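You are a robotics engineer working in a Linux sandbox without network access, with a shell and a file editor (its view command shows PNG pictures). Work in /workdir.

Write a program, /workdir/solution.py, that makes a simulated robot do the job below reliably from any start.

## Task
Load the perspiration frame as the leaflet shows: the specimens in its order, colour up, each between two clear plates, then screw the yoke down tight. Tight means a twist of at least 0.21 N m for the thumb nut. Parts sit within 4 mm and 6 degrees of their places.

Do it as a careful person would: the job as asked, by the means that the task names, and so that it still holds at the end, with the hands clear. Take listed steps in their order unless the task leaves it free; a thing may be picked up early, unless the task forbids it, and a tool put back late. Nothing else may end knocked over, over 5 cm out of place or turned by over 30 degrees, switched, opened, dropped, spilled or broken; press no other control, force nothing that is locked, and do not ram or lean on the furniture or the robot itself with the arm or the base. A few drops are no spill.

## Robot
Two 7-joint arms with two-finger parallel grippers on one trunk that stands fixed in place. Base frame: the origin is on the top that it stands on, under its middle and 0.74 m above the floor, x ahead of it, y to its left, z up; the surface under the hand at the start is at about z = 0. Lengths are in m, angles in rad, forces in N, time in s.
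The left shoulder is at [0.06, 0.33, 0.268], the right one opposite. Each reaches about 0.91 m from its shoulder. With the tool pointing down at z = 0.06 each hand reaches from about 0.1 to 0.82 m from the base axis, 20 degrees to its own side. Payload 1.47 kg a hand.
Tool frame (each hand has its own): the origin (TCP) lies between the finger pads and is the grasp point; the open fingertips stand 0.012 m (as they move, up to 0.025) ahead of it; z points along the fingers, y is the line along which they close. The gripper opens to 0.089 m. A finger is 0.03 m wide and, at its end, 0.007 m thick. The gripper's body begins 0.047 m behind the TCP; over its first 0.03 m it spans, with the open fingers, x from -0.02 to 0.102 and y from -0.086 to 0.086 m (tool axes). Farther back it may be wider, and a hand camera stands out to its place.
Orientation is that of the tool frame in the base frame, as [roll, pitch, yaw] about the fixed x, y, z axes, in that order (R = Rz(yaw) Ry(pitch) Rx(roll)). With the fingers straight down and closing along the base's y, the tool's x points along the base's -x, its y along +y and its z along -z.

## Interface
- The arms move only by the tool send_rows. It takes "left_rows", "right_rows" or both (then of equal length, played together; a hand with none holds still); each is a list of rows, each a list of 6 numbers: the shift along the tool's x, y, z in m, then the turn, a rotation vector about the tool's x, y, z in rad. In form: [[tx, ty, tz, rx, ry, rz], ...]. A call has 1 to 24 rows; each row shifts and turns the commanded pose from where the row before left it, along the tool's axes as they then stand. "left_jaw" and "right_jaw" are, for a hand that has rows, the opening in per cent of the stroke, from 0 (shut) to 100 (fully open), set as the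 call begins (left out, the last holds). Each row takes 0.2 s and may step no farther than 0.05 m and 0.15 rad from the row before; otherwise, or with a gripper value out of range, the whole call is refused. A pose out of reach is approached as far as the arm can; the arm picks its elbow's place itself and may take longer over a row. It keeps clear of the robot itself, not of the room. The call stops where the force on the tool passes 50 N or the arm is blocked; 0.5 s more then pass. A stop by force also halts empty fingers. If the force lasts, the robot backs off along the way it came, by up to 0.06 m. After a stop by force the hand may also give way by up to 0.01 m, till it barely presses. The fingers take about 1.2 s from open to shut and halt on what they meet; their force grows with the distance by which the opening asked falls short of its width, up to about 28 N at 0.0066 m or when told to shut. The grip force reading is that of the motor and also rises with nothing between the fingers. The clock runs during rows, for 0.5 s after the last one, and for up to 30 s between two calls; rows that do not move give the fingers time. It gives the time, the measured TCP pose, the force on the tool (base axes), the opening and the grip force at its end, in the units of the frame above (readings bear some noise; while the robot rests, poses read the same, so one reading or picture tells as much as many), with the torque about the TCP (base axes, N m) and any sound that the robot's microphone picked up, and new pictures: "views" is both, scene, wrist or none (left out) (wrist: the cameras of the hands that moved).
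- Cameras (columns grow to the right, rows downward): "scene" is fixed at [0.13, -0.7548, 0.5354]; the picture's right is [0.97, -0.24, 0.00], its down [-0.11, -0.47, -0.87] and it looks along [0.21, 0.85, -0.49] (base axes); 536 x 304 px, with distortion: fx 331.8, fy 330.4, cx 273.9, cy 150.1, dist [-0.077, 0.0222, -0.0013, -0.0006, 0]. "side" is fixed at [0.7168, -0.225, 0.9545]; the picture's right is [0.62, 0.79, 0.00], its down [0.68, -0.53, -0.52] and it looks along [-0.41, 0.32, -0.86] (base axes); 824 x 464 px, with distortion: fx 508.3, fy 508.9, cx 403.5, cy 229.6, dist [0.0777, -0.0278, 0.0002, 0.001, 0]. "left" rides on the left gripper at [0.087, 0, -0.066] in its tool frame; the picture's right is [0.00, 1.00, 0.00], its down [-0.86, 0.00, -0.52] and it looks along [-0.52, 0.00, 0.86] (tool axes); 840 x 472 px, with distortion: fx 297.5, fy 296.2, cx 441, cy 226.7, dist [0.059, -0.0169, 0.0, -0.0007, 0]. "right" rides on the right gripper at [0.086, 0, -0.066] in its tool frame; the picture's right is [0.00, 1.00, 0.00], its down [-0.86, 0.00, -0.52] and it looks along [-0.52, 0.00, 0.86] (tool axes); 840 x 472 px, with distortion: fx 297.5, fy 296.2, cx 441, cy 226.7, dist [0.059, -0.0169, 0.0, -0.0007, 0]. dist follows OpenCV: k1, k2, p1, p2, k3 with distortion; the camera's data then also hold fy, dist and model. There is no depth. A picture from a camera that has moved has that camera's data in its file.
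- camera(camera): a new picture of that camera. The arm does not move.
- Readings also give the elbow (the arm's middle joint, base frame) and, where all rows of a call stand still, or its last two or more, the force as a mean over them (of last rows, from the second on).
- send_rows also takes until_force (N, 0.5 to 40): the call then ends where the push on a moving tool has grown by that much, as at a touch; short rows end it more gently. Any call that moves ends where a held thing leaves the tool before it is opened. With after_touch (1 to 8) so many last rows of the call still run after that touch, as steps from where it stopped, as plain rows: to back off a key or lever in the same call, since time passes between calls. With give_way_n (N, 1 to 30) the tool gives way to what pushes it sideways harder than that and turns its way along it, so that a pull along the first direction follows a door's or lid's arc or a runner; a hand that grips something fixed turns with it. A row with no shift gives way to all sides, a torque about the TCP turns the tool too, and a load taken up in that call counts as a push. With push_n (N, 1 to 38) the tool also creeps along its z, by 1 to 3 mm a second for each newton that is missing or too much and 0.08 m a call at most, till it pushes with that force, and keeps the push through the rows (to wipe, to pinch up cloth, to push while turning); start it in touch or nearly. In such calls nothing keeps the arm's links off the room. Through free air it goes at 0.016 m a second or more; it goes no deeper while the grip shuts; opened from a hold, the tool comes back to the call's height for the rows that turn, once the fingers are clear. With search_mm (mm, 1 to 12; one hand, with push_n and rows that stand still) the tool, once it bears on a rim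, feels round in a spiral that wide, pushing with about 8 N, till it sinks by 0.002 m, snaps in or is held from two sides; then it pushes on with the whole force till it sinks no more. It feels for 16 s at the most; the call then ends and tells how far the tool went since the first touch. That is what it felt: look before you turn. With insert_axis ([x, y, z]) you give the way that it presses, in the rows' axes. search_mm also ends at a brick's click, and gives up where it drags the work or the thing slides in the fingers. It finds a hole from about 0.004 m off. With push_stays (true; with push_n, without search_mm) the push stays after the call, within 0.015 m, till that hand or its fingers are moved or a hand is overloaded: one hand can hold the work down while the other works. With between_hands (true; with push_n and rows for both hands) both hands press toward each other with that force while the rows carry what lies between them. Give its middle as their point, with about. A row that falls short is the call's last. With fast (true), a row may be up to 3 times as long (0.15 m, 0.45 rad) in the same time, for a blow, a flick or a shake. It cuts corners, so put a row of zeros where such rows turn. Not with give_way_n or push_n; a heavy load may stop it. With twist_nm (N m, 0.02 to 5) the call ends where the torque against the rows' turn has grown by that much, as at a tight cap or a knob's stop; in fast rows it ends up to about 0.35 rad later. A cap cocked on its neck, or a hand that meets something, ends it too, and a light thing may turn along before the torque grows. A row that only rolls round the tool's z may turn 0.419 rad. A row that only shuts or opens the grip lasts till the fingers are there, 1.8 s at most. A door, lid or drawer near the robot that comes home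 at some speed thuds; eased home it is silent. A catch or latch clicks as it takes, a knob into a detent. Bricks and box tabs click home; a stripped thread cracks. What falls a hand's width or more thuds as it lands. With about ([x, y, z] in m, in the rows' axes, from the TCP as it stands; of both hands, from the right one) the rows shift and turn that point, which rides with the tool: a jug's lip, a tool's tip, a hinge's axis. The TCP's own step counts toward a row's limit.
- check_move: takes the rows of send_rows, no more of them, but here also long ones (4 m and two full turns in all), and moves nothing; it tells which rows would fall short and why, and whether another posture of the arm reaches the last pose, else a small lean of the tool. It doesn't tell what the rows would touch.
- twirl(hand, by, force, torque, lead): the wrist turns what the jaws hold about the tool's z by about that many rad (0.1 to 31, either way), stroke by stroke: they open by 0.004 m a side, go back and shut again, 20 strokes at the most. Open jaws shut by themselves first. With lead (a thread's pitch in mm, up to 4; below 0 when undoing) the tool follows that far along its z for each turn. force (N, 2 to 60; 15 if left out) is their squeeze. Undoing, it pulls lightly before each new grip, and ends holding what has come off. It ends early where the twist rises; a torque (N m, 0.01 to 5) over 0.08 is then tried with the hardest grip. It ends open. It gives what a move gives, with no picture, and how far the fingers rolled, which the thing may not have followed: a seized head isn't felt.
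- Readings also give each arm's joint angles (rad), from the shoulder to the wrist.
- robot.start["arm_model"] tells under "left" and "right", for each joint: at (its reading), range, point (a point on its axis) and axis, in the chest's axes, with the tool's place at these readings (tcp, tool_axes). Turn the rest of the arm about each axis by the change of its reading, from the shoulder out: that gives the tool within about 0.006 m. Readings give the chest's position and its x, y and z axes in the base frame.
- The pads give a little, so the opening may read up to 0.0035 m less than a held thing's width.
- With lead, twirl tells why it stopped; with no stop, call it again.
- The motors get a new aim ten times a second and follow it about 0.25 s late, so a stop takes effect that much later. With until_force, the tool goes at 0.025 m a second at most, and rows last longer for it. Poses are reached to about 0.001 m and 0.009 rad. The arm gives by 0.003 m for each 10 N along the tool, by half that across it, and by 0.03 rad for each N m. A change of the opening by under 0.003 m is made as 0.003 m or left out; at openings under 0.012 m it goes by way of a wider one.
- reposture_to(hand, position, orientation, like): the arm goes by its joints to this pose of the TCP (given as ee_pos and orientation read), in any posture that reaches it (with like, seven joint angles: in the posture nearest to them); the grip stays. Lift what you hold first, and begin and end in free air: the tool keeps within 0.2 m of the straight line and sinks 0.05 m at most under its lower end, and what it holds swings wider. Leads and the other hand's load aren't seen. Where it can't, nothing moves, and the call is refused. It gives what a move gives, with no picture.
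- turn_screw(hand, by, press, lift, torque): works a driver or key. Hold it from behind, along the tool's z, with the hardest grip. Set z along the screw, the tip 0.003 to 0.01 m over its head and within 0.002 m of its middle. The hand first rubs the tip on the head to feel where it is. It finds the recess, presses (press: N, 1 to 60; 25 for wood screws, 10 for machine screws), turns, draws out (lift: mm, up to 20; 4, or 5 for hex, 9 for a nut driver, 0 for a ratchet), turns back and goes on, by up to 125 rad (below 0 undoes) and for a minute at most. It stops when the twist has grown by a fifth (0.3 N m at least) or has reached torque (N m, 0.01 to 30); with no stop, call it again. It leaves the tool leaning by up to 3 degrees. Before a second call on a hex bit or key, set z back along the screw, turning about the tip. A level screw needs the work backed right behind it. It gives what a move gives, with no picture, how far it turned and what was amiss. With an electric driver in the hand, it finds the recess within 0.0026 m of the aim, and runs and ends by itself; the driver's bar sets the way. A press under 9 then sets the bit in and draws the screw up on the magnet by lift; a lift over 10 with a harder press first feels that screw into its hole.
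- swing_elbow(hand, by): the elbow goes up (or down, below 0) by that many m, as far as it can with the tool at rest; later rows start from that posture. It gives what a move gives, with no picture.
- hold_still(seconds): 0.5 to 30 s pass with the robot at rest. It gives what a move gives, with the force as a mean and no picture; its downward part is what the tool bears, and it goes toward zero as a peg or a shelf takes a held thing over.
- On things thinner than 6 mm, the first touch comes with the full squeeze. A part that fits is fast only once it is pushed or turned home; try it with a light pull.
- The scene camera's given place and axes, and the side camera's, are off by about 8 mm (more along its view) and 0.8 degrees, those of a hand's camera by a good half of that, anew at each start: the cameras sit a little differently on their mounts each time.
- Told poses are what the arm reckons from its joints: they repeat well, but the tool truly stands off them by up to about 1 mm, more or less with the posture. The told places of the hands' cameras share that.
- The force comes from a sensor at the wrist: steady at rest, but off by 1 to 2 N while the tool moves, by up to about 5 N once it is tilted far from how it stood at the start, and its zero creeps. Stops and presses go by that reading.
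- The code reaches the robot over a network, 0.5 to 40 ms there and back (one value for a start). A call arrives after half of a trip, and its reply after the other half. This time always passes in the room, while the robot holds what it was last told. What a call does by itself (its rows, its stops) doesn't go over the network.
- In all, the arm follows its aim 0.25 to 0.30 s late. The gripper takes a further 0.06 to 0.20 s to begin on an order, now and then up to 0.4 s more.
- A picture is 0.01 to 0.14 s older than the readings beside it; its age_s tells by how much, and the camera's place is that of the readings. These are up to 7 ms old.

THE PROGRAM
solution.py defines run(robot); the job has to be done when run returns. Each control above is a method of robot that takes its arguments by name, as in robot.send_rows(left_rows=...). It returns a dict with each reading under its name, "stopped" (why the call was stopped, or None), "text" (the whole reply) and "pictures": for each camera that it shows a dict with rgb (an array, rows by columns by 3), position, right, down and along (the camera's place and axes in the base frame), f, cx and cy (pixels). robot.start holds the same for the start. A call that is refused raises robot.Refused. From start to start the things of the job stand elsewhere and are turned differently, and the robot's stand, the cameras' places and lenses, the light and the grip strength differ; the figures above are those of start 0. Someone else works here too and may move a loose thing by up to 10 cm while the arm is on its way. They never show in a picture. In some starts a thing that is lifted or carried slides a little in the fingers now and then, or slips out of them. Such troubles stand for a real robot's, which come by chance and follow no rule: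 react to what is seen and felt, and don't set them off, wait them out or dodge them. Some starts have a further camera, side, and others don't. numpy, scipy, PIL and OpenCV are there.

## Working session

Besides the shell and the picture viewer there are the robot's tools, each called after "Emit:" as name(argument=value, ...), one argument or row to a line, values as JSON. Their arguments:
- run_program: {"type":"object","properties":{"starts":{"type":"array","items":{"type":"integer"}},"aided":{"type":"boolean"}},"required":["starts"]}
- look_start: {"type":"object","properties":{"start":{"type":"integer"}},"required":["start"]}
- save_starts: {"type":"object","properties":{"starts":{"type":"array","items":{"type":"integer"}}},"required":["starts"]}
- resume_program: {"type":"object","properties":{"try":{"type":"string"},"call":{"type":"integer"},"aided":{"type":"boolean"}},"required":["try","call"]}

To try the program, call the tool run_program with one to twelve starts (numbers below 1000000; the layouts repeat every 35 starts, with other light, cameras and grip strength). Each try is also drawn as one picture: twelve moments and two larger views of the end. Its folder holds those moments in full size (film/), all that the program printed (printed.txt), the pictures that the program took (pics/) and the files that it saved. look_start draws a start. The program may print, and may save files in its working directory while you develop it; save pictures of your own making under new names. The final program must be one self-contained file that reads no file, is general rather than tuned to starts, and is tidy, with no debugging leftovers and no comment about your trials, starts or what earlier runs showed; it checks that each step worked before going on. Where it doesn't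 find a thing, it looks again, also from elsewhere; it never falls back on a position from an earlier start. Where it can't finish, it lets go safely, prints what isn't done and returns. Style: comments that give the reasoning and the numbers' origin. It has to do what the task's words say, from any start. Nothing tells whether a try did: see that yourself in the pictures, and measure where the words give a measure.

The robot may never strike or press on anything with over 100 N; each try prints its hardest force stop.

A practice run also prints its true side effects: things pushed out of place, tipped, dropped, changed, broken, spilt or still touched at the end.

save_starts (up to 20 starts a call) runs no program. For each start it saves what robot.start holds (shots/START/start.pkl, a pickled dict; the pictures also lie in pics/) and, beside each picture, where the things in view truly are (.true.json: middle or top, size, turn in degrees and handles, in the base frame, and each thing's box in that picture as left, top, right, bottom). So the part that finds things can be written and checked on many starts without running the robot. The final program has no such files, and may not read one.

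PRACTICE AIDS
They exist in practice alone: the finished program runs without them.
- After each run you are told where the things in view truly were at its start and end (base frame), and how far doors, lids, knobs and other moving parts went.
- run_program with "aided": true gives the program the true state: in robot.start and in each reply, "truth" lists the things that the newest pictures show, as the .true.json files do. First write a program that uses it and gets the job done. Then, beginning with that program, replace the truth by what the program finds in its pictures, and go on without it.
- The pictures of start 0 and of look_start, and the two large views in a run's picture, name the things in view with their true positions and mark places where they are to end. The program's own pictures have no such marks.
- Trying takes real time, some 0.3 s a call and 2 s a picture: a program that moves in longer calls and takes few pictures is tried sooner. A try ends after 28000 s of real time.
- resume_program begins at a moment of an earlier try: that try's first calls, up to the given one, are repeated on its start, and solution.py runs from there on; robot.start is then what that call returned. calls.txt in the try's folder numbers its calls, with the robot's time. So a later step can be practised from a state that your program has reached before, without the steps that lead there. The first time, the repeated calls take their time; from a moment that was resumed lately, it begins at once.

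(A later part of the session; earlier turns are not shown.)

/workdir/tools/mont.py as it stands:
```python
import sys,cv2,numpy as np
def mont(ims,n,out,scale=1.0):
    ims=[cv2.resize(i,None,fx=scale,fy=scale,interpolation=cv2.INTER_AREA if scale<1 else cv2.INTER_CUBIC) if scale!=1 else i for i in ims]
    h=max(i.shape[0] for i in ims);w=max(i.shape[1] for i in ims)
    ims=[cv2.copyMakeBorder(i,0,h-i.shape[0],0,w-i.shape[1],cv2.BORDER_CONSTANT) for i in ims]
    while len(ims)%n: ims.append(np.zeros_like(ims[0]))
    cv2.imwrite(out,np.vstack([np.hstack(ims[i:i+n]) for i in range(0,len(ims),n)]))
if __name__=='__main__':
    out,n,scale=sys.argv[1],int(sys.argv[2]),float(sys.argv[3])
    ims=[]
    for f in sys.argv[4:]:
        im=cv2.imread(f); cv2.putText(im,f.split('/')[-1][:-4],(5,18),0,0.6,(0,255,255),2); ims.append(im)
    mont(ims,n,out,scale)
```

```bash
cd /workdir && sed -n '49,140p;226,296p;341,432p;1075,1295p' dev/p3_job.py; cat dev/main_final.py
```

```text
class Job:
    def __init__(self, robot):
        self.robot, self.pilot = robot, Pilot(robot)
        self.wanted = dict(KIT)     # how many of each kind are still lying about
        self.parts = []             # those of them whose place is known
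        self.top = Top()
        self.first_seen = None      # the frame as it stood when the top was first mapped
        self.frame = None           # the frame's pose
        self.confirmed = False      # whether that was just checked from above
        self.moves = 0              # how often it has been slid to a roomier place
        self.plan = []              # the kinds that go into it, from the bottom up
        self.laid = []              # those that are in it
        self.shoves = 0             # how often a specimen has been slid about on the stack
        self.drawn_in = 0.0         # how far a rack has been dragged along with a part on it
        self.tries = 0              # pinches that have failed since the last good one
        self.nuts = {}              # for each stud with a nut on it, the angle screwed so far
        self.tight = False

    def level(self, count):
        """The height of the stack's first so many parts."""
        return FRAME.thickness + sum(BOSS_TOP if kind is PRESSURE_PLATE else kind.thickness
                                     for kind in self.laid[:count])

    @property
    def stack(self):
        return self.level(len(self.laid))

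    @property
    def deck(self):
        """The height of the topmost plate's face."""
        plates = [n for n, kind in enumerate(self.laid) if kind in (PLATE, PRESSURE_PLATE)]
        return self.level(plates[-1]) + self.laid[plates[-1]].thickness if plates else self.level(0)

    def load_boxes(self, frame):
        """The corners of what is in the frame."""
        boxes = [corners(PLATE.length + 0.002, PLATE.width + 0.002, FRAME.thickness, self.deck)]
        if YOKE in self.laid:
            boxes.append(corners(YOKE.length, YOKE.width + 0.002, self.stack - YOKE.thickness,
                                 self.stack))
        boxes += [corners(NUT.length, NUT.width, self.stack, STUD_TOP + NUT.thickness) + (x, 0, 0)
                  for x in self.nuts]
        return [apply(frame, box) for box in boxes]

    def ground(self, points, parts=()):
        """The height of what is known to lie under some points."""
        heights = np.zeros(points.shape[:-1])
        for part, top in [(Part(FRAME, self.frame), FRAME.thickness),
                          (Part(PLATE, self.frame), self.deck),
                          *((part, part.place[2] + part.kind.thickness) for part in parts)]:
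            heights = np.maximum(heights, top * part.covers(points, -0.001))
        return heights

    # ---- looking

    def look(self, arm):
        return View(arm, self.robot.camera(camera=arm.side)["pictures"][arm.side])

    def look_around(self, x, y):
        """Four pictures all round from each hand. Until the wall is known the elbows stay
        upright, and only the last joint turns."""
        arms = sorted(self.pilot.arms, key=lambda arm: arm.outward * arm.pose[1, 3])
        views = []
        for arm in arms:
            self.pilot.run(arm, [at_height(arm.pose, 0.38)], gap=STROKE)
            joints = arm.postures(hand_pose(x, arm.outward * y, 0.38, np.pi))[0]
            for angle in np.copysign(1, arm.joints[6]) * np.array([2.4, 0.8, -0.8, -2.4]):
                joints[6] = angle
                arm.swing_to(joints)
                views.append(self.look(arm))
        return views

    def views_of(self, arm, point, height=0.27):
        """Views of a place from three sides, each from 0.09 m off or as near to that as the
        arm gets with ease. The hand leans so that the place shows clear of the fingers."""
        for side in heading(arm.pose) + np.array([0, 2.1, -2.1]):
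            options = []
            for z, change in itertools.product((height, 0.38), (0, 0.5, -0.5)):
                radius, bearing = arm.polar(point[:2] - 0.09 * direction(side + change))
                eye = np.r_[arm.around(np.clip(radius, 0.22, 0.6), bearing), z]
                x, y = (point - eye)[:2]
                lean = np.arctan2(np.hypot(x, y), z) - 0.4
                options.append([arm.with_eye_at(eye, np.arctan2(y, x), min(lean, 0.45))])
            try:
                self.go(arm, options, STROKE)
            except NoWay:
                continue
            view = self.look(arm)
            hide_leaflet(view, self.pilot.leaflet)
            yield view

    def handiest(self, point):
        return min(self.pilot.arms, key=lambda arm: self.strain(arm, point) + 0.5 * (
    def frames_in(self, view):
        """What may be the frame: it can have been moved by 0.1 m since it was last seen."""
        return [part.pose for part in find_parts(view, [FRAME], self.frame[:3, 3], 0.24)
                if np.linalg.norm(part.place - self.frame[:3, 3]) < 0.13]

    def calibrate(self, arm):
        """Find where the camera truly sits on the tool, from views of the frame with the hand
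        turned far apart. The camera stands over the frame, so that no side of it shows."""
        for _ in range(3):
            views, poses = [], []
            bearing = arm.polar(self.frame[:3, 3])[1]
            sweep = np.copysign(1, wrap(heading(arm.pose) - bearing))
            for turn, z, lean, back in ((1.3, 0.27, -0.3, 0), (2.5, 0.21, -0.38, 0),
                                        (3.8, 0.23, -0.1, 0.07), (5.0, 0.25, -0.2, 0.03)):
                yaws = bearing + sweep * turn + np.array([0, 0.4, -0.4, 0.8, -0.8])
                eyes = [np.r_[self.frame[:2, 3] - back * direction(yaw), z] for yaw in yaws]
                try:
                    self.go(arm, [[arm.with_eye_at(*way, lean)] for way in zip(eyes, yaws)], STROKE)
                except NoWay:
                    continue
                view = self.look(arm)
                for guess in self.frames_in(view)[:1] or [self.frame]:
                    for box in self.load_boxes(guess) if self.laid else []:
                        view.hide(box)
                    # Along its line of sight, the camera may be 20 mm from its told place.
                    sight = (view.camera - guess)[:3, 3] / view.camera[2, 3]
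                    fits = [measure(view, FRAME, shifted(guess, *rise * sight),
                                    (.007, .007, .006, 0, 0, .05), (0, 0, 0, .015, .015, 0))
                            for rise in (0, 0.012, -0.012, 0.024, -0.024)]
                    pose, support = max(fits, key=lambda fit: fit[1])
                    log('  calib', support, six(pose))  #DBG
                    if support > SURE:
                        views.append(view)
                        poses.append(pose)
                        self.frame = flat_pose(*pose[:2, 3], 0, heading(pose)
                                               + np.pi * (pose[:3, 0] @ self.frame[:3, 0] < 0))
            if len(views) >= 3:
                mount, frame, misfit = fit_mount(arm, views, poses)
                log('calibrated', arm.side, misfit, six(inverse(arm.mount) @ mount), six(frame))  #DBG
                if misfit < 1.2:
                    arm.mount, arm.calibrated = mount, True
                    self.set_frame(frame)
                    return
        raise Trouble(f"the {arm.side} camera can't be calibrated")

    def set_frame(self, pose):
        """The frame looks the same from both ends; its studs keep their names."""
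        self.frame = pose @ flat_pose(0, 0, 0, np.pi * (pose[:3, 0] @ self.frame[:3, 0] < 0))

    def check_frame(self, *views, guess=None, reach=0.006):
        """Measure the frame anew, in the view that shows it best. Returns whether it is about
        where it is thought to be. Its height is left a little free, for the arm's own error."""
        guess = at_height(self.frame if guess is None else guess, 0)
        fits = [measure(view.without(self.load_boxes(guess)), FRAME, guess,
                        (reach, reach, 0, 0, 0, 7 * reach), (0, 0, .002, 0, 0, 0)) for view in views]
        frame, support = max(fits, key=lambda fit: fit[1], default=(guess, 0))
        log('  frame', round(support, 2), six(inverse(self.frame) @ frame)[[0, 1, 2, 5]], truth=(FRAME, frame))  #DBG
        sure = support > SURE + 0.1     # its load has edges that run close to its own
        if sure:
            self.set_frame(frame)
        return sure

    def find_frame(self):
        """Look for the frame from above, with an empty hand."""
        for view in self.views_of(self.handiest(self.frame[:3, 3]), self.frame[:3, 3], 0.3):
            for guess in [self.frame] + self.frames_in(view):
                if self.check_frame(view, guess=guess, reach=0.015):
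                    self.confirmed = True
                    return
        raise Trouble("the frame is not to be seen")

    def is_seated(self, part, within=0.003):
        """Whether a part lies in its place on top of the stack."""
        seat = self.frame @ make_pose((0, 0, self.stack))
        turn = wrap(2 * (heading(part.pose) - heading(seat))) / 2
        return (np.linalg.norm(part.place - seat[:3, 3]) < within and abs(turn) < 20 * within
                and part.pose[2, 2] > np.cos(20 * within))

    def feel_stack(self):
        """Touch the middle of the stack with shut fingers. Returns how much higher it is than
        what has been laid."""
        arm = min(self.pilot.arms, key=lambda arm: self.strain(arm, self.frame[:3, 3]))
        tools = [self.frame @ hand_pose(0, 0, self.stack + fingertip(0), turn) for turn in (0, np.pi)]
        tool = tools[self.go(arm, [[at_height(tool, TRAVEL_Z), tool] for tool in tools], 0.0)]
        arm.feel_down(shifted(tool, z=0.012), 0.004)
        arm.feel_down(shifted(tool, z=0.001), 0.001)
        rise = (arm.pose - tool)[2, 3]
        log('  RECOVER felt', round(1000 * rise, 1))  #DBG
        self.lift(arm)
        return rise

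    # ---- moving

    def go(self, arm, options, gap=None):
        self.pilot.park(self.pilot.other(arm))
        return self.pilot.go(arm, options, gap)

    def strain(self, arm, point):
        """How awkward a place is for an arm; 0 in its easy ring. Close to the column the elbow
        stands behind the shoulder, and the robot may turn it upright though a wall is there."""
        radius, bearing = arm.polar(point)
        crossing = self.pilot.other(arm).polar(point)[0] < 0.25
        elbow = np.r_[arm.around(0.8 * (radius - 0.43), bearing), 0.5, 0.085]
        cramped = self.pilot.room_clearance(elbow[None], elbow[None]) < -0.01
        return ((radius < NEAR) + 10 * max(0, NEAR - radius) + 100 * max(0, radius - FAR)
                + 0.4 * crossing + 3 * cramped)

    def serves(self, arm):
        """Whether an arm is fit to work at the frame. If not, it passes its parts to the other."""
        own, others = (self.strain(one, self.frame[:3, 3]) for one in (arm, self.pilot.other(arm)))
        return own < 1 or own <= others

    def go_to_turn(self, arm, ways, gap=None):
        """Take one of some ways down to a stud, where the wrist has room for a long stroke."""
        for stroke in (2.6, 1.3):
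            half, whole = (nudge((0, 0, 0, 0, 0, stroke * share)) for share in (0.5, 1))
            with contextlib.suppress(NoWay):
                return self.go(arm, [[above, low, low @ half, low @ whole, above @ whole]
                                     for above, low in ways], gap)
        return self.go(arm, ways, gap)

    def elbow_room(self, tool, gap):
        """How far the hand keeps from the frame's pins and studs, and what is on the studs."""
        balls = hand_balls(inverse(self.frame) @ tool, gap)
        rods = [((x, y, 0), (x, y, PIN_TOP), 0.004) for x in (PIN_X, -PIN_X) for y in (PIN_Y, -PIN_Y)]
        rods += [((x, 0, 0), (x, 0, STUD_TOP), NUT.width / 2 if x in self.nuts else 0.004)
                 for x in (STUD_X, -STUD_X)]
        if YOKE in self.laid:
            rods.append(((-0.07, 0, self.stack - 0.01), (0.07, 0, self.stack - 0.01), 0.012))
        return min(rod_clearance(balls, *rod) for rod in rods)

    def lift(self, arm, z=TRAVEL_Z):
        """Bring a hand up: straight out of the frame, and slowly where a part may rub on its
        posts. At the top it draws still farther off a shoulder, to have room to turn."""
        frame, place, z = Part(FRAME, self.frame), arm.pose[:3, 3], max(z, arm.pose[2, 3])
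        straight = at_height(arm.target, z if frame.covers(place) else min(z, place[2] + 0.03))
        way = [straight, arm.over(straight, z)]
        if arm.load and frame.covers(place, 0.085):
            arm.move(way, step=0.005, until_force=12)
            way = [at_height(arm.target, z)]
        self.pilot.run(arm, way + [arm.over(way[-1], z)])

    def let_go(self, arm, kind):
        arm.load = None
        arm.set_gap(kind.width + SPARE_GAP)
        self.lift(arm)

    def free_hand(self, arm):
        """Bring a hand up, empty. If it finds no way to a bare spot, it leaves its load on
        whatever is below. With no load, it may yet be shut on a stud or a nut."""
        if arm.load:
            with contextlib.suppress(NoWay):
                self.lift(arm)
                self.set_aside(arm)
        if arm.load:
            kind = arm.load
            arm.feel_down(at_height(arm.pose, fingertip(arm.span)), 0.004)
            self.let_go(arm, kind)
            self.find_fallen(kind, arm.pose[:3, 3])
        elif arm.pose[2, 3] < TRAVEL_Z - 0.005:
            arm.set_gap(arm.gap + SPARE_GAP)
            self.lift(arm)

    def unlay(self, pose=None):
        """Count the top part of the stack as one that has to be picked up again."""
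        kind = self.laid.pop()
        self.wanted[kind] += 1
        pose = self.frame @ make_pose((0, 0, self.stack)) if pose is None else pose
        self.parts.insert(0, Part(kind, pose, 2.0, fallen=True))

    def inspect(self, arm):
        """See that the top specimen lies in its place, under a plate or not. If it doesn't,
        clear the way to it. The posts hold all other parts to within 1 mm."""
        count = max((n for n, kind in enumerate(self.laid) if kind in SPECIMENS), default=None)
        if count is None or PRESSURE_PLATE in self.laid:
            return
        for view in itertools.chain([self.look(arm)], self.views_of(arm, self.frame[:3, 3])):
            self.check_frame(view)
            place = self.frame @ make_pose((0, 0, self.level(count)))
            pose, support = measure(view, self.laid[count], place, (.012, .011, 0, 0, 0, .2),
                                    (0, 0, .001, 0, 0, 0))
            off = np.linalg.norm((pose - place)[:2, 3]), abs(wrap(heading(pose) - heading(place)))
            log('  inspect', round(support, 2), six(inverse(place) @ pose), truth=(self.laid[count], pose))  #DBG
            if support > SURE:
                break
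        if support > SURE and off[0] < 0.003 and off[1] < np.radians(4):
            return
        log('  RECOVER specimen is off')  #DBG
        if len(self.laid) > count + 1:
            self.unlay()
            self.set_aside(self.fetch(PLATE))
        self.unlay(pose)
        if support < SURE:
            self.find_fallen(self.parts.pop(0).kind, place[:3, 3])

    def lay(self):
        """Fetch the next part and put it on the stack."""
        kind = self.plan[len(self.laid)]
        log('LAY', kind.name)  #DBG
        fell_in = [part for part in self.known(kind) if not part.overturned
                   and self.is_seated(part, 0.015) and part.pose[2, 2] > np.cos(0.08)]
        if fell_in and self.is_seated(fell_in[0]):
            self.parts.remove(fell_in[0])
            arm = self.handiest(self.frame[:3, 3])
        elif fell_in and kind in SPECIMENS and self.shoves < 2:
            # Near the plate's edge it is hard to pinch, but it slides with ease.
            turn = np.pi * (fell_in[0].pose[:3, 0] @ self.frame[:3, 0] < 0)
            self.shoves += 1
            arm = self.shove(fell_in[0], self.frame @ flat_pose(0, 0, 0, turn))
        else:
            arm, self.shoves = self.fetch(kind), 0
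            self.seat(arm)
        log('  laid', *['NOTE fell in'] * bool(fell_in), truth=(kind, self.frame @ make_pose((0, 0, self.stack))), view=self.look(arm))  #DBG
        self.laid.append(kind)
        self.wanted[kind] -= 1
        self.confirmed = False
        self.inspect(arm)

    def recover(self, trouble):
        """Come back to a known state: empty hands up, and the frame and any lost part found."""
        print(f"{trouble}; looking again")
        for arm in self.pilot.arms:
            kind, place = arm.load, arm.pose[:3, 3]
            if kind and (isinstance(trouble, Dropped) or not arm.holds()):
                log('  DROPPED', kind.name, six(arm.pose)); dump(self)  #DBG
                self.let_go(arm, kind)
                self.find_fallen(kind, place)
                return
            self.free_hand(arm)
        self.find_frame()
        if isinstance(trouble, Blocked) and self.wanted[PLATE]:     # a lost one may lie there
            self.find_fallen(PLATE, self.frame[:3, 3])

    # ---- the nuts

    def start_nut(self, x):
        """Fetch a nut and set it on a stud. Its bore has a chamfer, which centres it from 1.5 mm
        off if the hand presses and gives way; from farther off it has to be felt for."""
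        log('LAY nut')  #DBG
        arm = self.fetch(NUT)
        for _ in range(3):
            seat = self.over_frame(arm, x)
            tool = self.frame @ seat @ inverse(arm.grip)
            self.pilot.run(arm, [shifted(tool, z=0.006)])
            if arm.feel_down(shifted(tool, z=-LEAD_IN - 0.004), 0.0012):
                for way in ({"give_way_n": 1.5, "push_n": 8}, {"search_mm": 3, "push_n": 6}):
                    arm.send([STILL] * 10, **way)
                    off = arm.pose[:3, 3] - tool[:3, 3]
                    log('  nut', list(way)[0], off * 1000, truth=(NUT, arm.pose @ arm.grip))  #DBG
                    if abs(off[2] + LEAD_IN) < 0.6 * LEAD_IN and np.hypot(*off[:2]) < 0.005:
                        arm.load, self.confirmed = None, False
                        self.nuts[x], self.wanted[NUT] = 0.0, self.wanted[NUT] - 1
                        self.turn_nut(arm, x, 2.0, SNUG)
                        return
            self.pilot.run(arm, [shifted(arm.pose, z=0.02)])
        raise Trouble("the nut doesn't go onto its stud")

    def turn_nut(self, arm, x, angle, torque):
        """Turn the nut between the fingers and leave it. Returns whether it rose to torque."""
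        start = arm.pose
        bears = arm.twirl(angle, torque)
        self.nuts[x] += arm.readings["fingers rolled"]
        log('  twirl', x, torque, bears, arm.readings['fingers rolled'], arm.readings['strokes'], round(self.nuts[x], 1))  #DBG
        route = [shifted(arm.pose, z=0.025)]
        if not arm.accepts(route):      # the camera may have come round under a shoulder
            route = [at_height(start, arm.pose[2, 3] + rise) for rise in (0, 0.025)]
            arm.set_gap(NUT.width + SPARE_GAP)
        self.pilot.run(arm, route, gap=NUT.width + SPARE_GAP)
        return bears

    def grip_nut(self, x):
        """Bring the open fingers round the nut on a stud. Returns the arm, and the nut's height
        over the yoke as it is seen."""
        z = max(STUD_TOP - LEAD_IN - PITCH * self.nuts[x] / (2 * np.pi), self.stack)
        stud = apply(self.frame, (x, 0, z))
        nuts = [self.frame @ flat_pose(x, 0, z, turn) for turn in nut_turns(x)]
        tools = [pinch(Part(NUT, nut), 0) for nut in nuts]
        arm = min(self.pilot.arms, key=lambda arm: self.strain(arm, stud) + 2 * (
            not self.serves(arm)) + np.linalg.norm(arm.pose[:3, 3] - stud) + (not arm.calibrated))
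        if not arm.calibrated:
            self.calibrate(arm)
        nut = nuts[self.go_to_turn(arm, [[shifted(tool, z=0.025), tool] for tool in tools],
                                   NUT.width + SPARE_GAP)]
        view = self.look(arm)
        pose, support = measure(view, NUT, nut, (.004, .004, .005, 0, 0, 0))
        log('  on stud', round(support, 2), 'h %.1f' % (1000 * (pose[2, 3] - self.stack)), six(inverse(nut) @ pose)[:3], truth=(NUT, pose))  #DBG
        if support > SURE:
            self.pilot.run(arm, [shifted(pinch(Part(NUT, pose), 0), z=0.015)])
            if not arm.feel_down(pinch(Part(NUT, pose), 0), 0.004):
                return arm, pose[2, 3] - self.frame[2, 3] - self.stack
        raise Trouble("a nut isn't found on its stud")

    def screw_down(self):
        """The yoke rocks on the pressure plate's bosses, so the nuts are brought down together:
        each by count to within a turn of the yoke, then by turns, until neither goes on."""
        free_run = 2 * np.pi * (STUD_TOP - LEAD_IN - self.stack) / PITCH - 6
        for x in sorted(self.nuts, key=self.nuts.get, reverse=True):
            while self.nuts[x] < free_run - 1:
                if self.turn_nut(self.grip_nut(x)[0], x, min(15, free_run - self.nuts[x]), SNUG):
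                    break
        firm = []
        for _ in range(24):
            x = min((x for x in self.nuts if x not in firm), key=self.nuts.get)
            before, (arm, height) = self.nuts[x], self.grip_nut(x)
            # Over a turn past the yoke, it can only be weak fingers that slide round the nut.
            bears = self.turn_nut(arm, x, 3.0, np.interp(before - free_run, (12, 18), TIGHT))
            if bears and height > 0.004:
                raise Trouble("a nut binds before it reaches the yoke")
            # A nut that goes on may have taken the load off the other.
            firm = (firm if self.nuts[x] - before < 1 else []) + [x] * bears
            if len(firm) == 2:
                self.tight = True
                log('  end', view=self.look(arm))  #DBG
                return
        raise Trouble("the nuts don't come tight")

    # ---- the whole

    def step(self):
        if self.frame is None:
            self.survey()
        elif not self.plan:
            self.plan = [kind for specimen in self.read_leaflet() for kind in (PLATE, specimen)]
            self.plan += [PLATE, PRESSURE_PLATE, YOKE]
        elif self.hemmed_in(self.frame) > 0.02 and self.moves < 4 and not self.nuts:
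            self.moves += 1
            self.make_room()
        elif self.laid != self.plan:
            self.lay()
        elif len(self.nuts) < 2:
            self.start_nut(next(x for x in (STUD_X, -STUD_X) if x not in self.nuts))
        else:
            self.screw_down()
        dump(self)  #DBG

    def work(self):
        """Sixteen steps do the job; the rest are for making up what goes wrong. It gives up
        after eight failures in a row."""
        trouble, failures = None, 0
        for _ in range(60):
            try:
                if trouble:
                    self.recover(trouble)
                self.step()
                trouble, failures = None, 0
                if self.tight:
                    return
            except (Trouble, self.robot.Refused) as error:
                trouble, failures = error, failures + 1
                log('  NOTE', error)  #DBG
                SPY.troubles += not isinstance(error, Dropped)  #DBG
                if SPY.troubles > 5: raise  #DBG
                if failures == 8 or self.frame is None or isinstance(error, Missing):
                    raise
        raise Trouble("the stack doesn't stay as it is laid")

    def withdraw(self):
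        """Put down what is held, and take both hands away."""
        for arm in self.pilot.arms:
            try:
                self.free_hand(arm)
                self.pilot.park(arm)
            except (Trouble, self.robot.Refused) as error:
                print(f"The {arm.side} hand stays where it is: {error}")

    def left_undone(self):
        if not self.plan:
            return "the whole job"
        return ", ".join([f"lay the {kind.name}" for kind in self.plan[len(self.laid):]]
                         + ["fit a thumb nut"] * (2 - len(self.nuts)) + ["tighten the nuts"])


def run(robot):
    job = Job(robot)
    try:
        job.work()
    except Exception as error:      # whatever it is, the hands must not stay in the work
        print(f"Stopped: {error}. Not done: {job.left_undone()}.")
    job.withdraw()
```

```bash
cd /workdir && grep -n "def \|^class " dev/p2b_find.py dev/p2c_fit.py dev/p2a_view.py | cut -c1-130; ls runs/065_start226/pics/*.png | tail -22
```

```text
dev/p2b_find.py:3:def has_hue(colours, angle, strength, spread=12):
dev/p2b_find.py:8:def is_cream(view, colours):
dev/p2b_find.py:14:def salience(colours):
dev/p2b_find.py:23:class Part:
dev/p2b_find.py:31:    def look(self):
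dev/p2b_find.py:35:    def place(self):
dev/p2b_find.py:39:    def lies_flat(self):
dev/p2b_find.py:43:    def on_rails(self):
dev/p2b_find.py:47:    def on_rim(self):
dev/p2b_find.py:51:    def box(self):
dev/p2b_find.py:56:    def covers(self, points, margin=0.0):
dev/p2b_find.py:64:def outline_scores(field, free, sizes):
dev/p2b_find.py:97:def peaks(score, least):
dev/p2b_find.py:104:def at_level(view, point, z):
dev/p2b_find.py:110:def looks_like(view, kind, pose):
dev/p2b_find.py:135:def on_the_top(view, part):
dev/p2b_find.py:145:def find_nuts(view, colours, free, points):
dev/p2b_find.py:158:def find_parts(view, kinds, middle, reach):
dev/p2b_find.py:177:def distinct(parts):
dev/p2b_find.py:189:def top_colour(views):
dev/p2b_find.py:196:class Top:
dev/p2b_find.py:199:    def __init__(self):
dev/p2b_find.py:204:    def cells(self, points):
dev/p2b_find.py:208:    def update(self, views, middle, reach):
dev/p2b_find.py:221:    def room(self, points):
dev/p2b_find.py:226:def find_leaflet(views):
dev/p2b_find.py:256:def leaflet_face(leaflet):
dev/p2b_find.py:262:def hide_leaflet(view, leaflet):
dev/p2b_find.py:272:def read_order(views, leaflet):
dev/p2c_fit.py:6:def circle(x, z, radius, count):
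dev/p2c_fit.py:12:def wireframe(kind, eye):
dev/p2c_fit.py:46:class Edges:
dev/p2c_fit.py:50:    def __init__(self, view, kind, pose, spans):
dev/p2c_fit.py:83:    def best_change(self, spans, blur):
dev/p2c_fit.py:98:    def offsets(self, within=2.5):
dev/p2c_fit.py:108:def polish(views, kind, pose, play):
dev/p2c_fit.py:126:def measure(view, kind, pose, spans, play=(0,) * 6):
dev/p2c_fit.py:136:def fit_mount(arm, views, poses):
dev/p2c_fit.py:150:    def misfit(unknown):
dev/p2a_view.py:6:class View:
dev/p2a_view.py:10:    def __init__(self, arm, picture):
dev/p2a_view.py:28:    def camera(self):
dev/p2a_view.py:31:    def project(self, points, camera=None):
dev/p2a_view.py:42:    def hull(self, points):
dev/p2a_view.py:45:    def hide(self, points):
dev/p2a_view.py:48:    def without(self, boxes):
dev/p2a_view.py:55:    def read(self, pixels):
dev/p2a_view.py:62:    def patch(self, pose, xs, ys, z=0.0):
dev/p2a_view.py:68:def hue(colours):
runs/065_start226/pics/655_right.png
runs/065_start226/pics/658_right.png
runs/065_start226/pics/662_right.png
runs/065_start226/pics/676_right.png
runs/065_start226/pics/679_right.png
runs/065_start226/pics/688_right.png
runs/065_start226/pics/704_right.png
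runs/065_start226/pics/707_right.png
runs/065_start226/pics/714_right.png
runs/065_start226/pics/725_right.png
runs/065_start226/pics/728_right.png
runs/065_start226/pics/736_right.png
runs/065_start226/pics/746_right.png
runs/065_start226/pics/762_right.png
runs/065_start226/pics/772_right.png
runs/065_start226/pics/782_right.png
runs/065_start226/pics/791_right.png
runs/065_start226/pics/800_right.png
runs/065_start226/pics/808_right.png
runs/065_start226/pics/818_right.png
runs/065_start226/pics/826_right.png
runs/065_start226/pics/835_right.png
```

```bash
cd /workdir && sed -n 777,893p runs/065_start226/calls.txt | awk '{printf "%s:%s:%s  ", $1,$2,substr($4,1,4)} END{print ""}'; sed -n '/^class Pilot/,$p' dev/p1_core.py; cat dev/resume.py; cat dev/r9.tpl
```

```text
777:1516.0:twir  778:1516.0:chec  779:1517.2:send  780:1525.5:send  781:1532.8:send  782:1537.8:send  783:1543.5:send  784:1548.4:send  785:1555.5:send  786:1560.6:send  787:1564.8:send  788:1569.7:send  789:1575.4:send  790:1583.3:send  791:1588.6:send  792:1594.8:send  793:1601.1:send  794:1605.5:send  795:1611.6:send  796:1616.7:send  797:1621.9:send  798:1627.2:send  799:1632.4:send  800:1640.6:send  801:1646.0:send  802:1652.4:send  803:1657.6:send  804:1665.2:send  805:1672.0:send  806:1677.9:send  807:1685.0:send  808:1690.4:send  809:1696.4:send  810:1700.2:send  811:1704.6:send  812:1711.9:send  813:1716.8:send  814:1721.5:send  815:1726.4:send  816:1733.6:send  817:1738.4:send  818:1742.5:send  819:1750.3:send  820:1755.3:send  821:1761.1:send  822:1766.3:send  823:1770.8:send  824:1777.9:send  825:1783.3:send  826:1789.2:send  827:1794.4:send  828:1802.1:send  829:1806.5:send  830:1811.8:send  831:1821.3:send  832:1828.1:send  833:1833.0:send  834:1837.7:send  835:1841.7:send  836:1850.8:send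  837:1857.7:send  838:1864.8:send  839:1870.5:send  840:1878.7:send  841:1883.4:send  842:1888.1:send  843:1898.1:send  844:1904.9:send  845:1911.0:send  846:1916.0:send  847:1920.8:send  848:1927.6:send  849:1932.7:send  850:1938.4:send  851:1944.0:send  852:1952.9:send  853:1958.0:send  854:1963.3:send  855:1968.7:send  856:1972.9:send  857:1977.9:send  858:1981.9:send  859:1986.4:send  860:1992.0:send  861:1998.4:send  862:2003.8:send  863:2008.7:send  864:2016.4:send  865:2022.6:send  866:2027.7:send  867:2034.8:send  868:2039.3:send  869:2043.1:send  870:2047.8:send  871:2051.7:send  872:2057.4:send  873:2063.0:send  874:2069.5:send  875:2074.9:send  876:2081.1:send  877:2085.7:send  878:2090.6:send  879:2100.0:send  880:2105.8:send  881:2111.7:send  882:2119.0:send  883:2129.1:send  884:2135.1:send  885:2141.8:send  886:2147.5:send  887:2153.4:send  888:2160.1:send  889:2165.0:send  890:2170.0:send  891:2176.1:send  892:2180.9:send  
class Pilot:
    """Plans the arms' ways. The robot keeps clear of itself, but knows nothing of the room."""

    def __init__(self, robot):
        self.robot = robot
        readings = dict(robot.start)
        self.arms = [Arm(robot, readings, side) for side in ("left", "right")]
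        self.leaflet = None     # origin in the middle of its foot edge, x pointing behind it
        self.wall = None        # its distance from that edge

    def set_room(self, leaflet):
        """The wall can't be nearer to a shoulder than the 0.13 m that its arm takes up."""
        self.leaflet = leaflet
        shoulders = apply(inverse(leaflet), [arm.shoulder for arm in self.arms])
        self.wall = max(WALL, shoulders[:, 0].max() + 0.13)

    def other(self, arm):
        return self.arms[arm is self.arms[0]]

    def room_clearance(self, links, hand):
        """The least distance of the arm from the top, the leaflet and the wall behind that."""
        least = (links[:, 2] - links[:, 3]).min()
        if self.leaflet is not None:
            balls = np.vstack([links, hand])
            x, y, z = apply(inverse(self.leaflet), balls[:, :3]).T
            before = z * np.sin(LEAFLET_LEAN) - x * np.cos(LEAFLET_LEAN)
            outside = np.maximum.reduce([before, z - LEAFLET_HEIGHT, -x])
            beside = np.abs(y) - LEAFLET_WIDTH / 2
            wedge = np.hypot(np.maximum(outside, 0), np.maximum(beside, 0))
            least = min(least, (wedge - balls[:, 3]).min(), (self.wall - x - balls[:, 3]).min())
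        return least

    def own_clearance(self, arm, links, hand, other):
        """A rough measure of the room that the robot's own check will find: from the arm's
        column, the mast between the arms, and the other arm with its column and shoulder."""
        column = rod_clearance(hand, np.r_[arm.shoulder[:2], 0], arm.shoulder, 0.066)
        folded = np.linalg.norm(links[6, :3] - arm.shoulder) - 0.138
        balls = np.vstack([links, hand])
        mast = rod_clearance(balls, (0, 0, 0), (-0.1, 0, 0.9), 0.05)
        shoulder = self.other(arm).shoulder
        apart = np.linalg.norm(balls[:, None, :3] - other[:, :3], axis=2) - other[:, 3]
        return min(column, folded, mast, (apart.min(1) - balls[:, 3]).min() - 0.01,
                   rod_clearance(balls, np.r_[shoulder[:2], 0], shoulder, 0.07),
                   rod_clearance(balls, shoulder, shoulder + (0, 0, 0.01), 0.145))

    def crowding(self, arm, postures, gap, alone=False):
        """What it costs that these postures come close to something; infinite if they meet it."""
        room = own = np.inf
        other = np.vstack(self.other(arm).balls(self.other(arm).joints, STROKE))
        other = other[:1] if alone else other
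        for joints in postures:
            links, hand = arm.balls(joints, gap)
            room = min(room, self.room_clearance(links, hand))
            own = min(own, self.own_clearance(arm, links, hand, other))
        if room < 0.002 or own < -0.02:
            return np.inf
        return 60 * max(0, 0.025 - room) + 100 * max(0, 0.01 - own)

    def judge(self, arm, postures, gap, alone=False):
        """How awkward it is to go through these postures by rows; infinite if they won't do.
        An elbow that is swung far to the side brings the forearm down on the shoulder. And there
        is no telling the robot's way where the wrist turns over, or where the upper arm comes
        upright with the elbow swung."""
        if postures is None:
            return np.inf
        _, lean, spin, _, roll, _, _ = np.array(postures).T
        swung = np.abs(np.sin(lean) * np.sin(spin)).max()
        risky = swung > 0.8 or np.abs([spin, roll]).max() > 1.8 or (np.abs(np.diff(spin)) > 0.4).any()
        slack = min(arm.slack(q) for q in postures)
        return (RISKY * risky + 15 * max(0, 0.3 - slack) ** 1.5 + 10 * max(0, swung - 0.6)
                + self.crowding(arm, postures, gap, alone))

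    def routes(self, arm, goal):
        """Ways to a goal: low or over the leaflet, straight or round the shoulder, and with
        the wrist turning either way."""
        start = arm.pose
        turn = wrap(heading(goal) - heading(start))
        (r0, a0), (r1, a1) = arm.polar(start[:3, 3]), arm.polar(goal[:3, 3])
        upright = [rotation((0, 0, -heading(p))) @ p[:3, :3] for p in (start, goal)]
        tilt = rotation_vector(upright[0].T @ upright[1])
        for floor in (TRAVEL_Z, 0.22, 0.34):
            z0, z1 = max(floor, start[2, 3]), max(floor, goal[2, 3])
            for swing, bent in itertools.product((turn, turn - np.copysign(2 * np.pi, turn)),
                                                 (False, True)):
                route = [at_height(start, z0)]
                for k in np.arange(1, 7) / 6:
                    place = start[:2, 3] + k * (goal[:2, 3] - start[:2, 3])
                    if bent:
                        radius = max(r0 + k * (r1 - r0), 0.24 if k < 1 else 0)
                        place = arm.around(radius, a0 + k * (a1 - a0))
                    matrix = (rotation((0, 0, heading(start) + k * swing)) @ upright[0]
                              @ rotation(k * tilt))
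                    route.append(make_pose(np.r_[place, z0 + k * (z1 - z0)], matrix))
                yield floor, route + [goal]

    def by_rows(self, arm, options, gap):
        """The best way to the first pose of an option without a change of posture: the option,
        the route, and how awkward the rest of the option is then."""
        ranked = []
        for index, poses in enumerate(options):
            lowest = np.inf
            for floor, route in self.routes(arm, poses[0]):
                if floor > lowest:
                    break
                there = arm.follow(arm.joints, route)
                work = self.judge(arm, there and arm.follow(there[-1], poses), gap)
                way = self.judge(arm, there, gap) if work < np.inf else np.inf
                if way < np.inf:
                    travel = np.abs(np.diff([arm.joints] + there, axis=0)).sum()
                    ranked.append((work + 0.5 * way + 0.1 * travel + 0.05 * index, index, route,
                                   work + RISKY * (way >= RISKY)))
                if way < 1:
                    lowest = floor
        for _, index, route, work in sorted(ranked, key=lambda entry: entry[0])[:6]:
            if arm.accepts(route + options[index][1:]):
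                return index, route, work
        return None, None, np.inf

    def stages(self, arm, pose):
        """Free places near the arm's column, where it can change its posture."""
        bearing = arm.polar(pose[:3, 3])[1]
        for aside in (0.0, 0.5, -0.5, 1.0, -1.0):
            place = arm.around(0.27, bearing + aside)
            yield hand_pose(*place, 0.23, heading(pose) + aside)

    def new_postures(self, arm, options, gap):
        """Postures at a stage from which an option can be done, the best first, each with how
        awkward the option is then. For a small change the hand can stay where it is."""
        ranked, here = [], at_height(arm.pose, max(arm.pose[2, 3], 0.2))
        for index, poses in enumerate(options):
            lift = at_height(poses[0], max(poses[0][2, 3], TRAVEL_Z))
            for postures in arm.through(poses):
                work = self.judge(arm, postures, gap)
                if work >= RISKY:
                    continue
                for number, stage in enumerate([here, *self.stages(arm, poses[0])]):
                    back = arm.follow(postures[0], [lift, stage])
                    way = self.judge(arm, back, gap)
                    change = np.abs(back[-1] - arm.joints)[:6] if back else None
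                    if way < RISKY and (stage is not here or change.max() < 0.9):
                        ranked.append((work + 0.5 * way + 0.1 * change.sum() + 0.3 * number
                                       + 0.05 * index, stage, back[-1], work))
                        break
        distinct_ones = []
        for _, stage, joints, work in sorted(ranked, key=lambda entry: entry[0]):
            if all(np.abs(joints - other).max() > 0.5 for _, other, _ in distinct_ones):
                distinct_ones.append((stage, joints, work))
        return distinct_ones

    def in_reach(self, arm, options, gap):
        """Whether some posture does one of the options, wherever the other arm is now."""
        return any(self.judge(arm, postures, gap, alone=True) < RISKY
                   for poses in options for postures in arm.through(poses))

    def swings(self, arm, stage, joints):
        """Strings of postures that lead to one at a stage: straight; by turning the whole arm
        to where there is more room, and by way of the plainest posture there; or high up."""
        yield [joints]
        now, then = (arm.polar(pose[:3, 3])[1] for pose in (arm.pose, stage))
        for bearing in sorted((now, then, 0, 0.6, -0.6), key=lambda b: abs(b - now) + abs(b - then)):
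            first, last = (q + arm.outward * (at - bearing) * np.eye(7)[0]
                           for q, at in ((arm.joints, now), (joints, then)))
            plain = arm.postures(hand_pose(*arm.around(0.27, bearing), 0.23, bearing))[0]
            plain[6] = (first[6] + last[6]) / 2
            yield [first, plain, last, joints]
        yield [np.r_[q[:3], 1.9, q[4:]] for q in (arm.joints, joints)] + [joints]

    def change_posture(self, arm, stage, joints, gap):
        """Swing by the joints to a posture at a stage, from a stage, if that is clear."""
        near = [[s] for s in self.stages(arm, make_pose(stage[:3, 3], arm.pose[:3, :3]))]
        near += [[s] for s in self.stages(arm, arm.pose)]
        stays = np.linalg.norm((stage - arm.pose)[:2, 3]) < 0.005
        route = [stage] if stays else self.by_rows(arm, near, gap)[1]
        self.run(arm, route or [at_height(arm.pose, max(arm.pose[2, 3], 0.23))])
        for way in self.swings(arm, stage, joints):
            swing = np.vstack([np.linspace(a, b, 12) for a, b in zip([arm.joints] + way, way)])
            tools = np.array([arm.forward(posture)[2] for posture in swing])
            level = not arm.load or (tools[:, 2, :3] @ arm.grip[:3, 2]).min() > np.cos(0.9)
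            if (level and tools[:, 2, 3].min() > TRAVEL_Z + 0.03 and min(map(arm.slack, way)) > 0
                    and self.crowding(arm, swing, gap) < 1.3):
                with contextlib.suppress(self.robot.Refused):
                    for posture in way:
                        arm.swing_to(posture)
                return
        log('  NOTE no swing', arm.joints)  #DBG

    @staticmethod
    def run(arm, route, **options):
        """Follow a route. An arm that meets something on it goes back a hand's width."""
        passed = [arm.pose] + subdivide(arm.pose, route, ROW_STEP, ROW_TURN)
        stopped = arm.move(route, **options)
        if stopped:
            here = np.argmin([np.linalg.norm(pose - arm.pose) for pose in passed])
            arm.move(passed[max(0, here - 2):here + 1][::-1])
            raise Trouble(stopped)

    def go(self, arm, options, gap=None):
        """Bring the hand to the first pose of one of the options (each a list of poses), such
        that the rest can follow in straight lines. Returns which option it took."""
        width = arm.gap if gap is None else gap
        index, route, work = self.by_rows(arm, options, width)
        for stage, joints, better in self.new_postures(arm, options, width)[:5] if work > 1 else []:
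            if work > 1 and better < work - 0.6:
                log('  reposture', arm.side, joints, round(work, 1), round(better, 1))  #DBG
                self.change_posture(arm, stage, joints, width)
                index, route, work = self.by_rows(arm, options, width)
        if route is None:
            raise NoWay(f"the {arm.side} hand finds no way there")
        self.run(arm, route, gap=gap)
        return index

    def park(self, arm):
        """Take an arm off to its own side, so far that its elbow leaves the middle free or,
        where a wall is there, up along the wall."""
        for far, aside, z in ((0.53, 1.0, 0.28), (0.36, 0.9, 0.24), (0.42, 0.0, 0.46)):
            place = arm.around(far, arm.outward * aside)
            if np.linalg.norm(arm.pose[:3, 3] - np.r_[place, z]) < 0.02:
                return
            with contextlib.suppress(NoWay):
                self.go(arm, [[hand_pose(*place, z, arm.outward * aside + turn)]
                              for turn in (0, 0.8, -0.8, 1.6, -1.6)])
                for plain in arm.postures(arm.pose)[:1]:
                    plain[6] = arm.joints[6]
                    elbows = [arm.forward(joints)[0][3] for joints in (arm.joints, plain)]
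                    if arm.outward * (elbows[1] - elbows[0])[1] > 0.02:
                        self.change_posture(arm, arm.pose, plain, arm.gap)
                return
# usage: resume.py run_dir call main_file  -> builds solution.py with the state embedded
import sys,pickle,base64,zlib,subprocess
d,n,main=sys.argv[1],int(sys.argv[2]),sys.argv[3]
S=pickle.load(open(d+'/states.pkl','rb')); print(list(S)); S=dict(S[n],bare=S[n].get('bare',S.get('bare')),truth=None)
open('/workdir/dev/_resume.py','w').write("\nimport base64,zlib\nSAVED=pickle.loads(zlib.decompress(base64.b64decode(%r)))\n"%base64.b64encode(zlib.compress(pickle.dumps(S)))+open('/workdir/dev/'+main).read())
subprocess.run(['sh','/workdir/dev/build.sh','_resume.py'])

def run(robot):
    spy,job=restore(robot,SAVED)
    def work():
        kind=(job.plan+[NUT])[len(job.laid)]
        job.find_fallen(kind,np.array(PLACE))
        n=len(job.laid)+len(job.nuts)
        while len(job.laid)+len(job.nuts)<=n: job.step()
    drive(spy,job,work)
```

```bash
cd /workdir && mkdir -p view && python3 tools/mont.py view/m226.png 3 0.55 runs/065_start226/pics/{704,707,714,725,728,736,746,762,772,782,791,800}_right.png
```

```text
(no output)
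```

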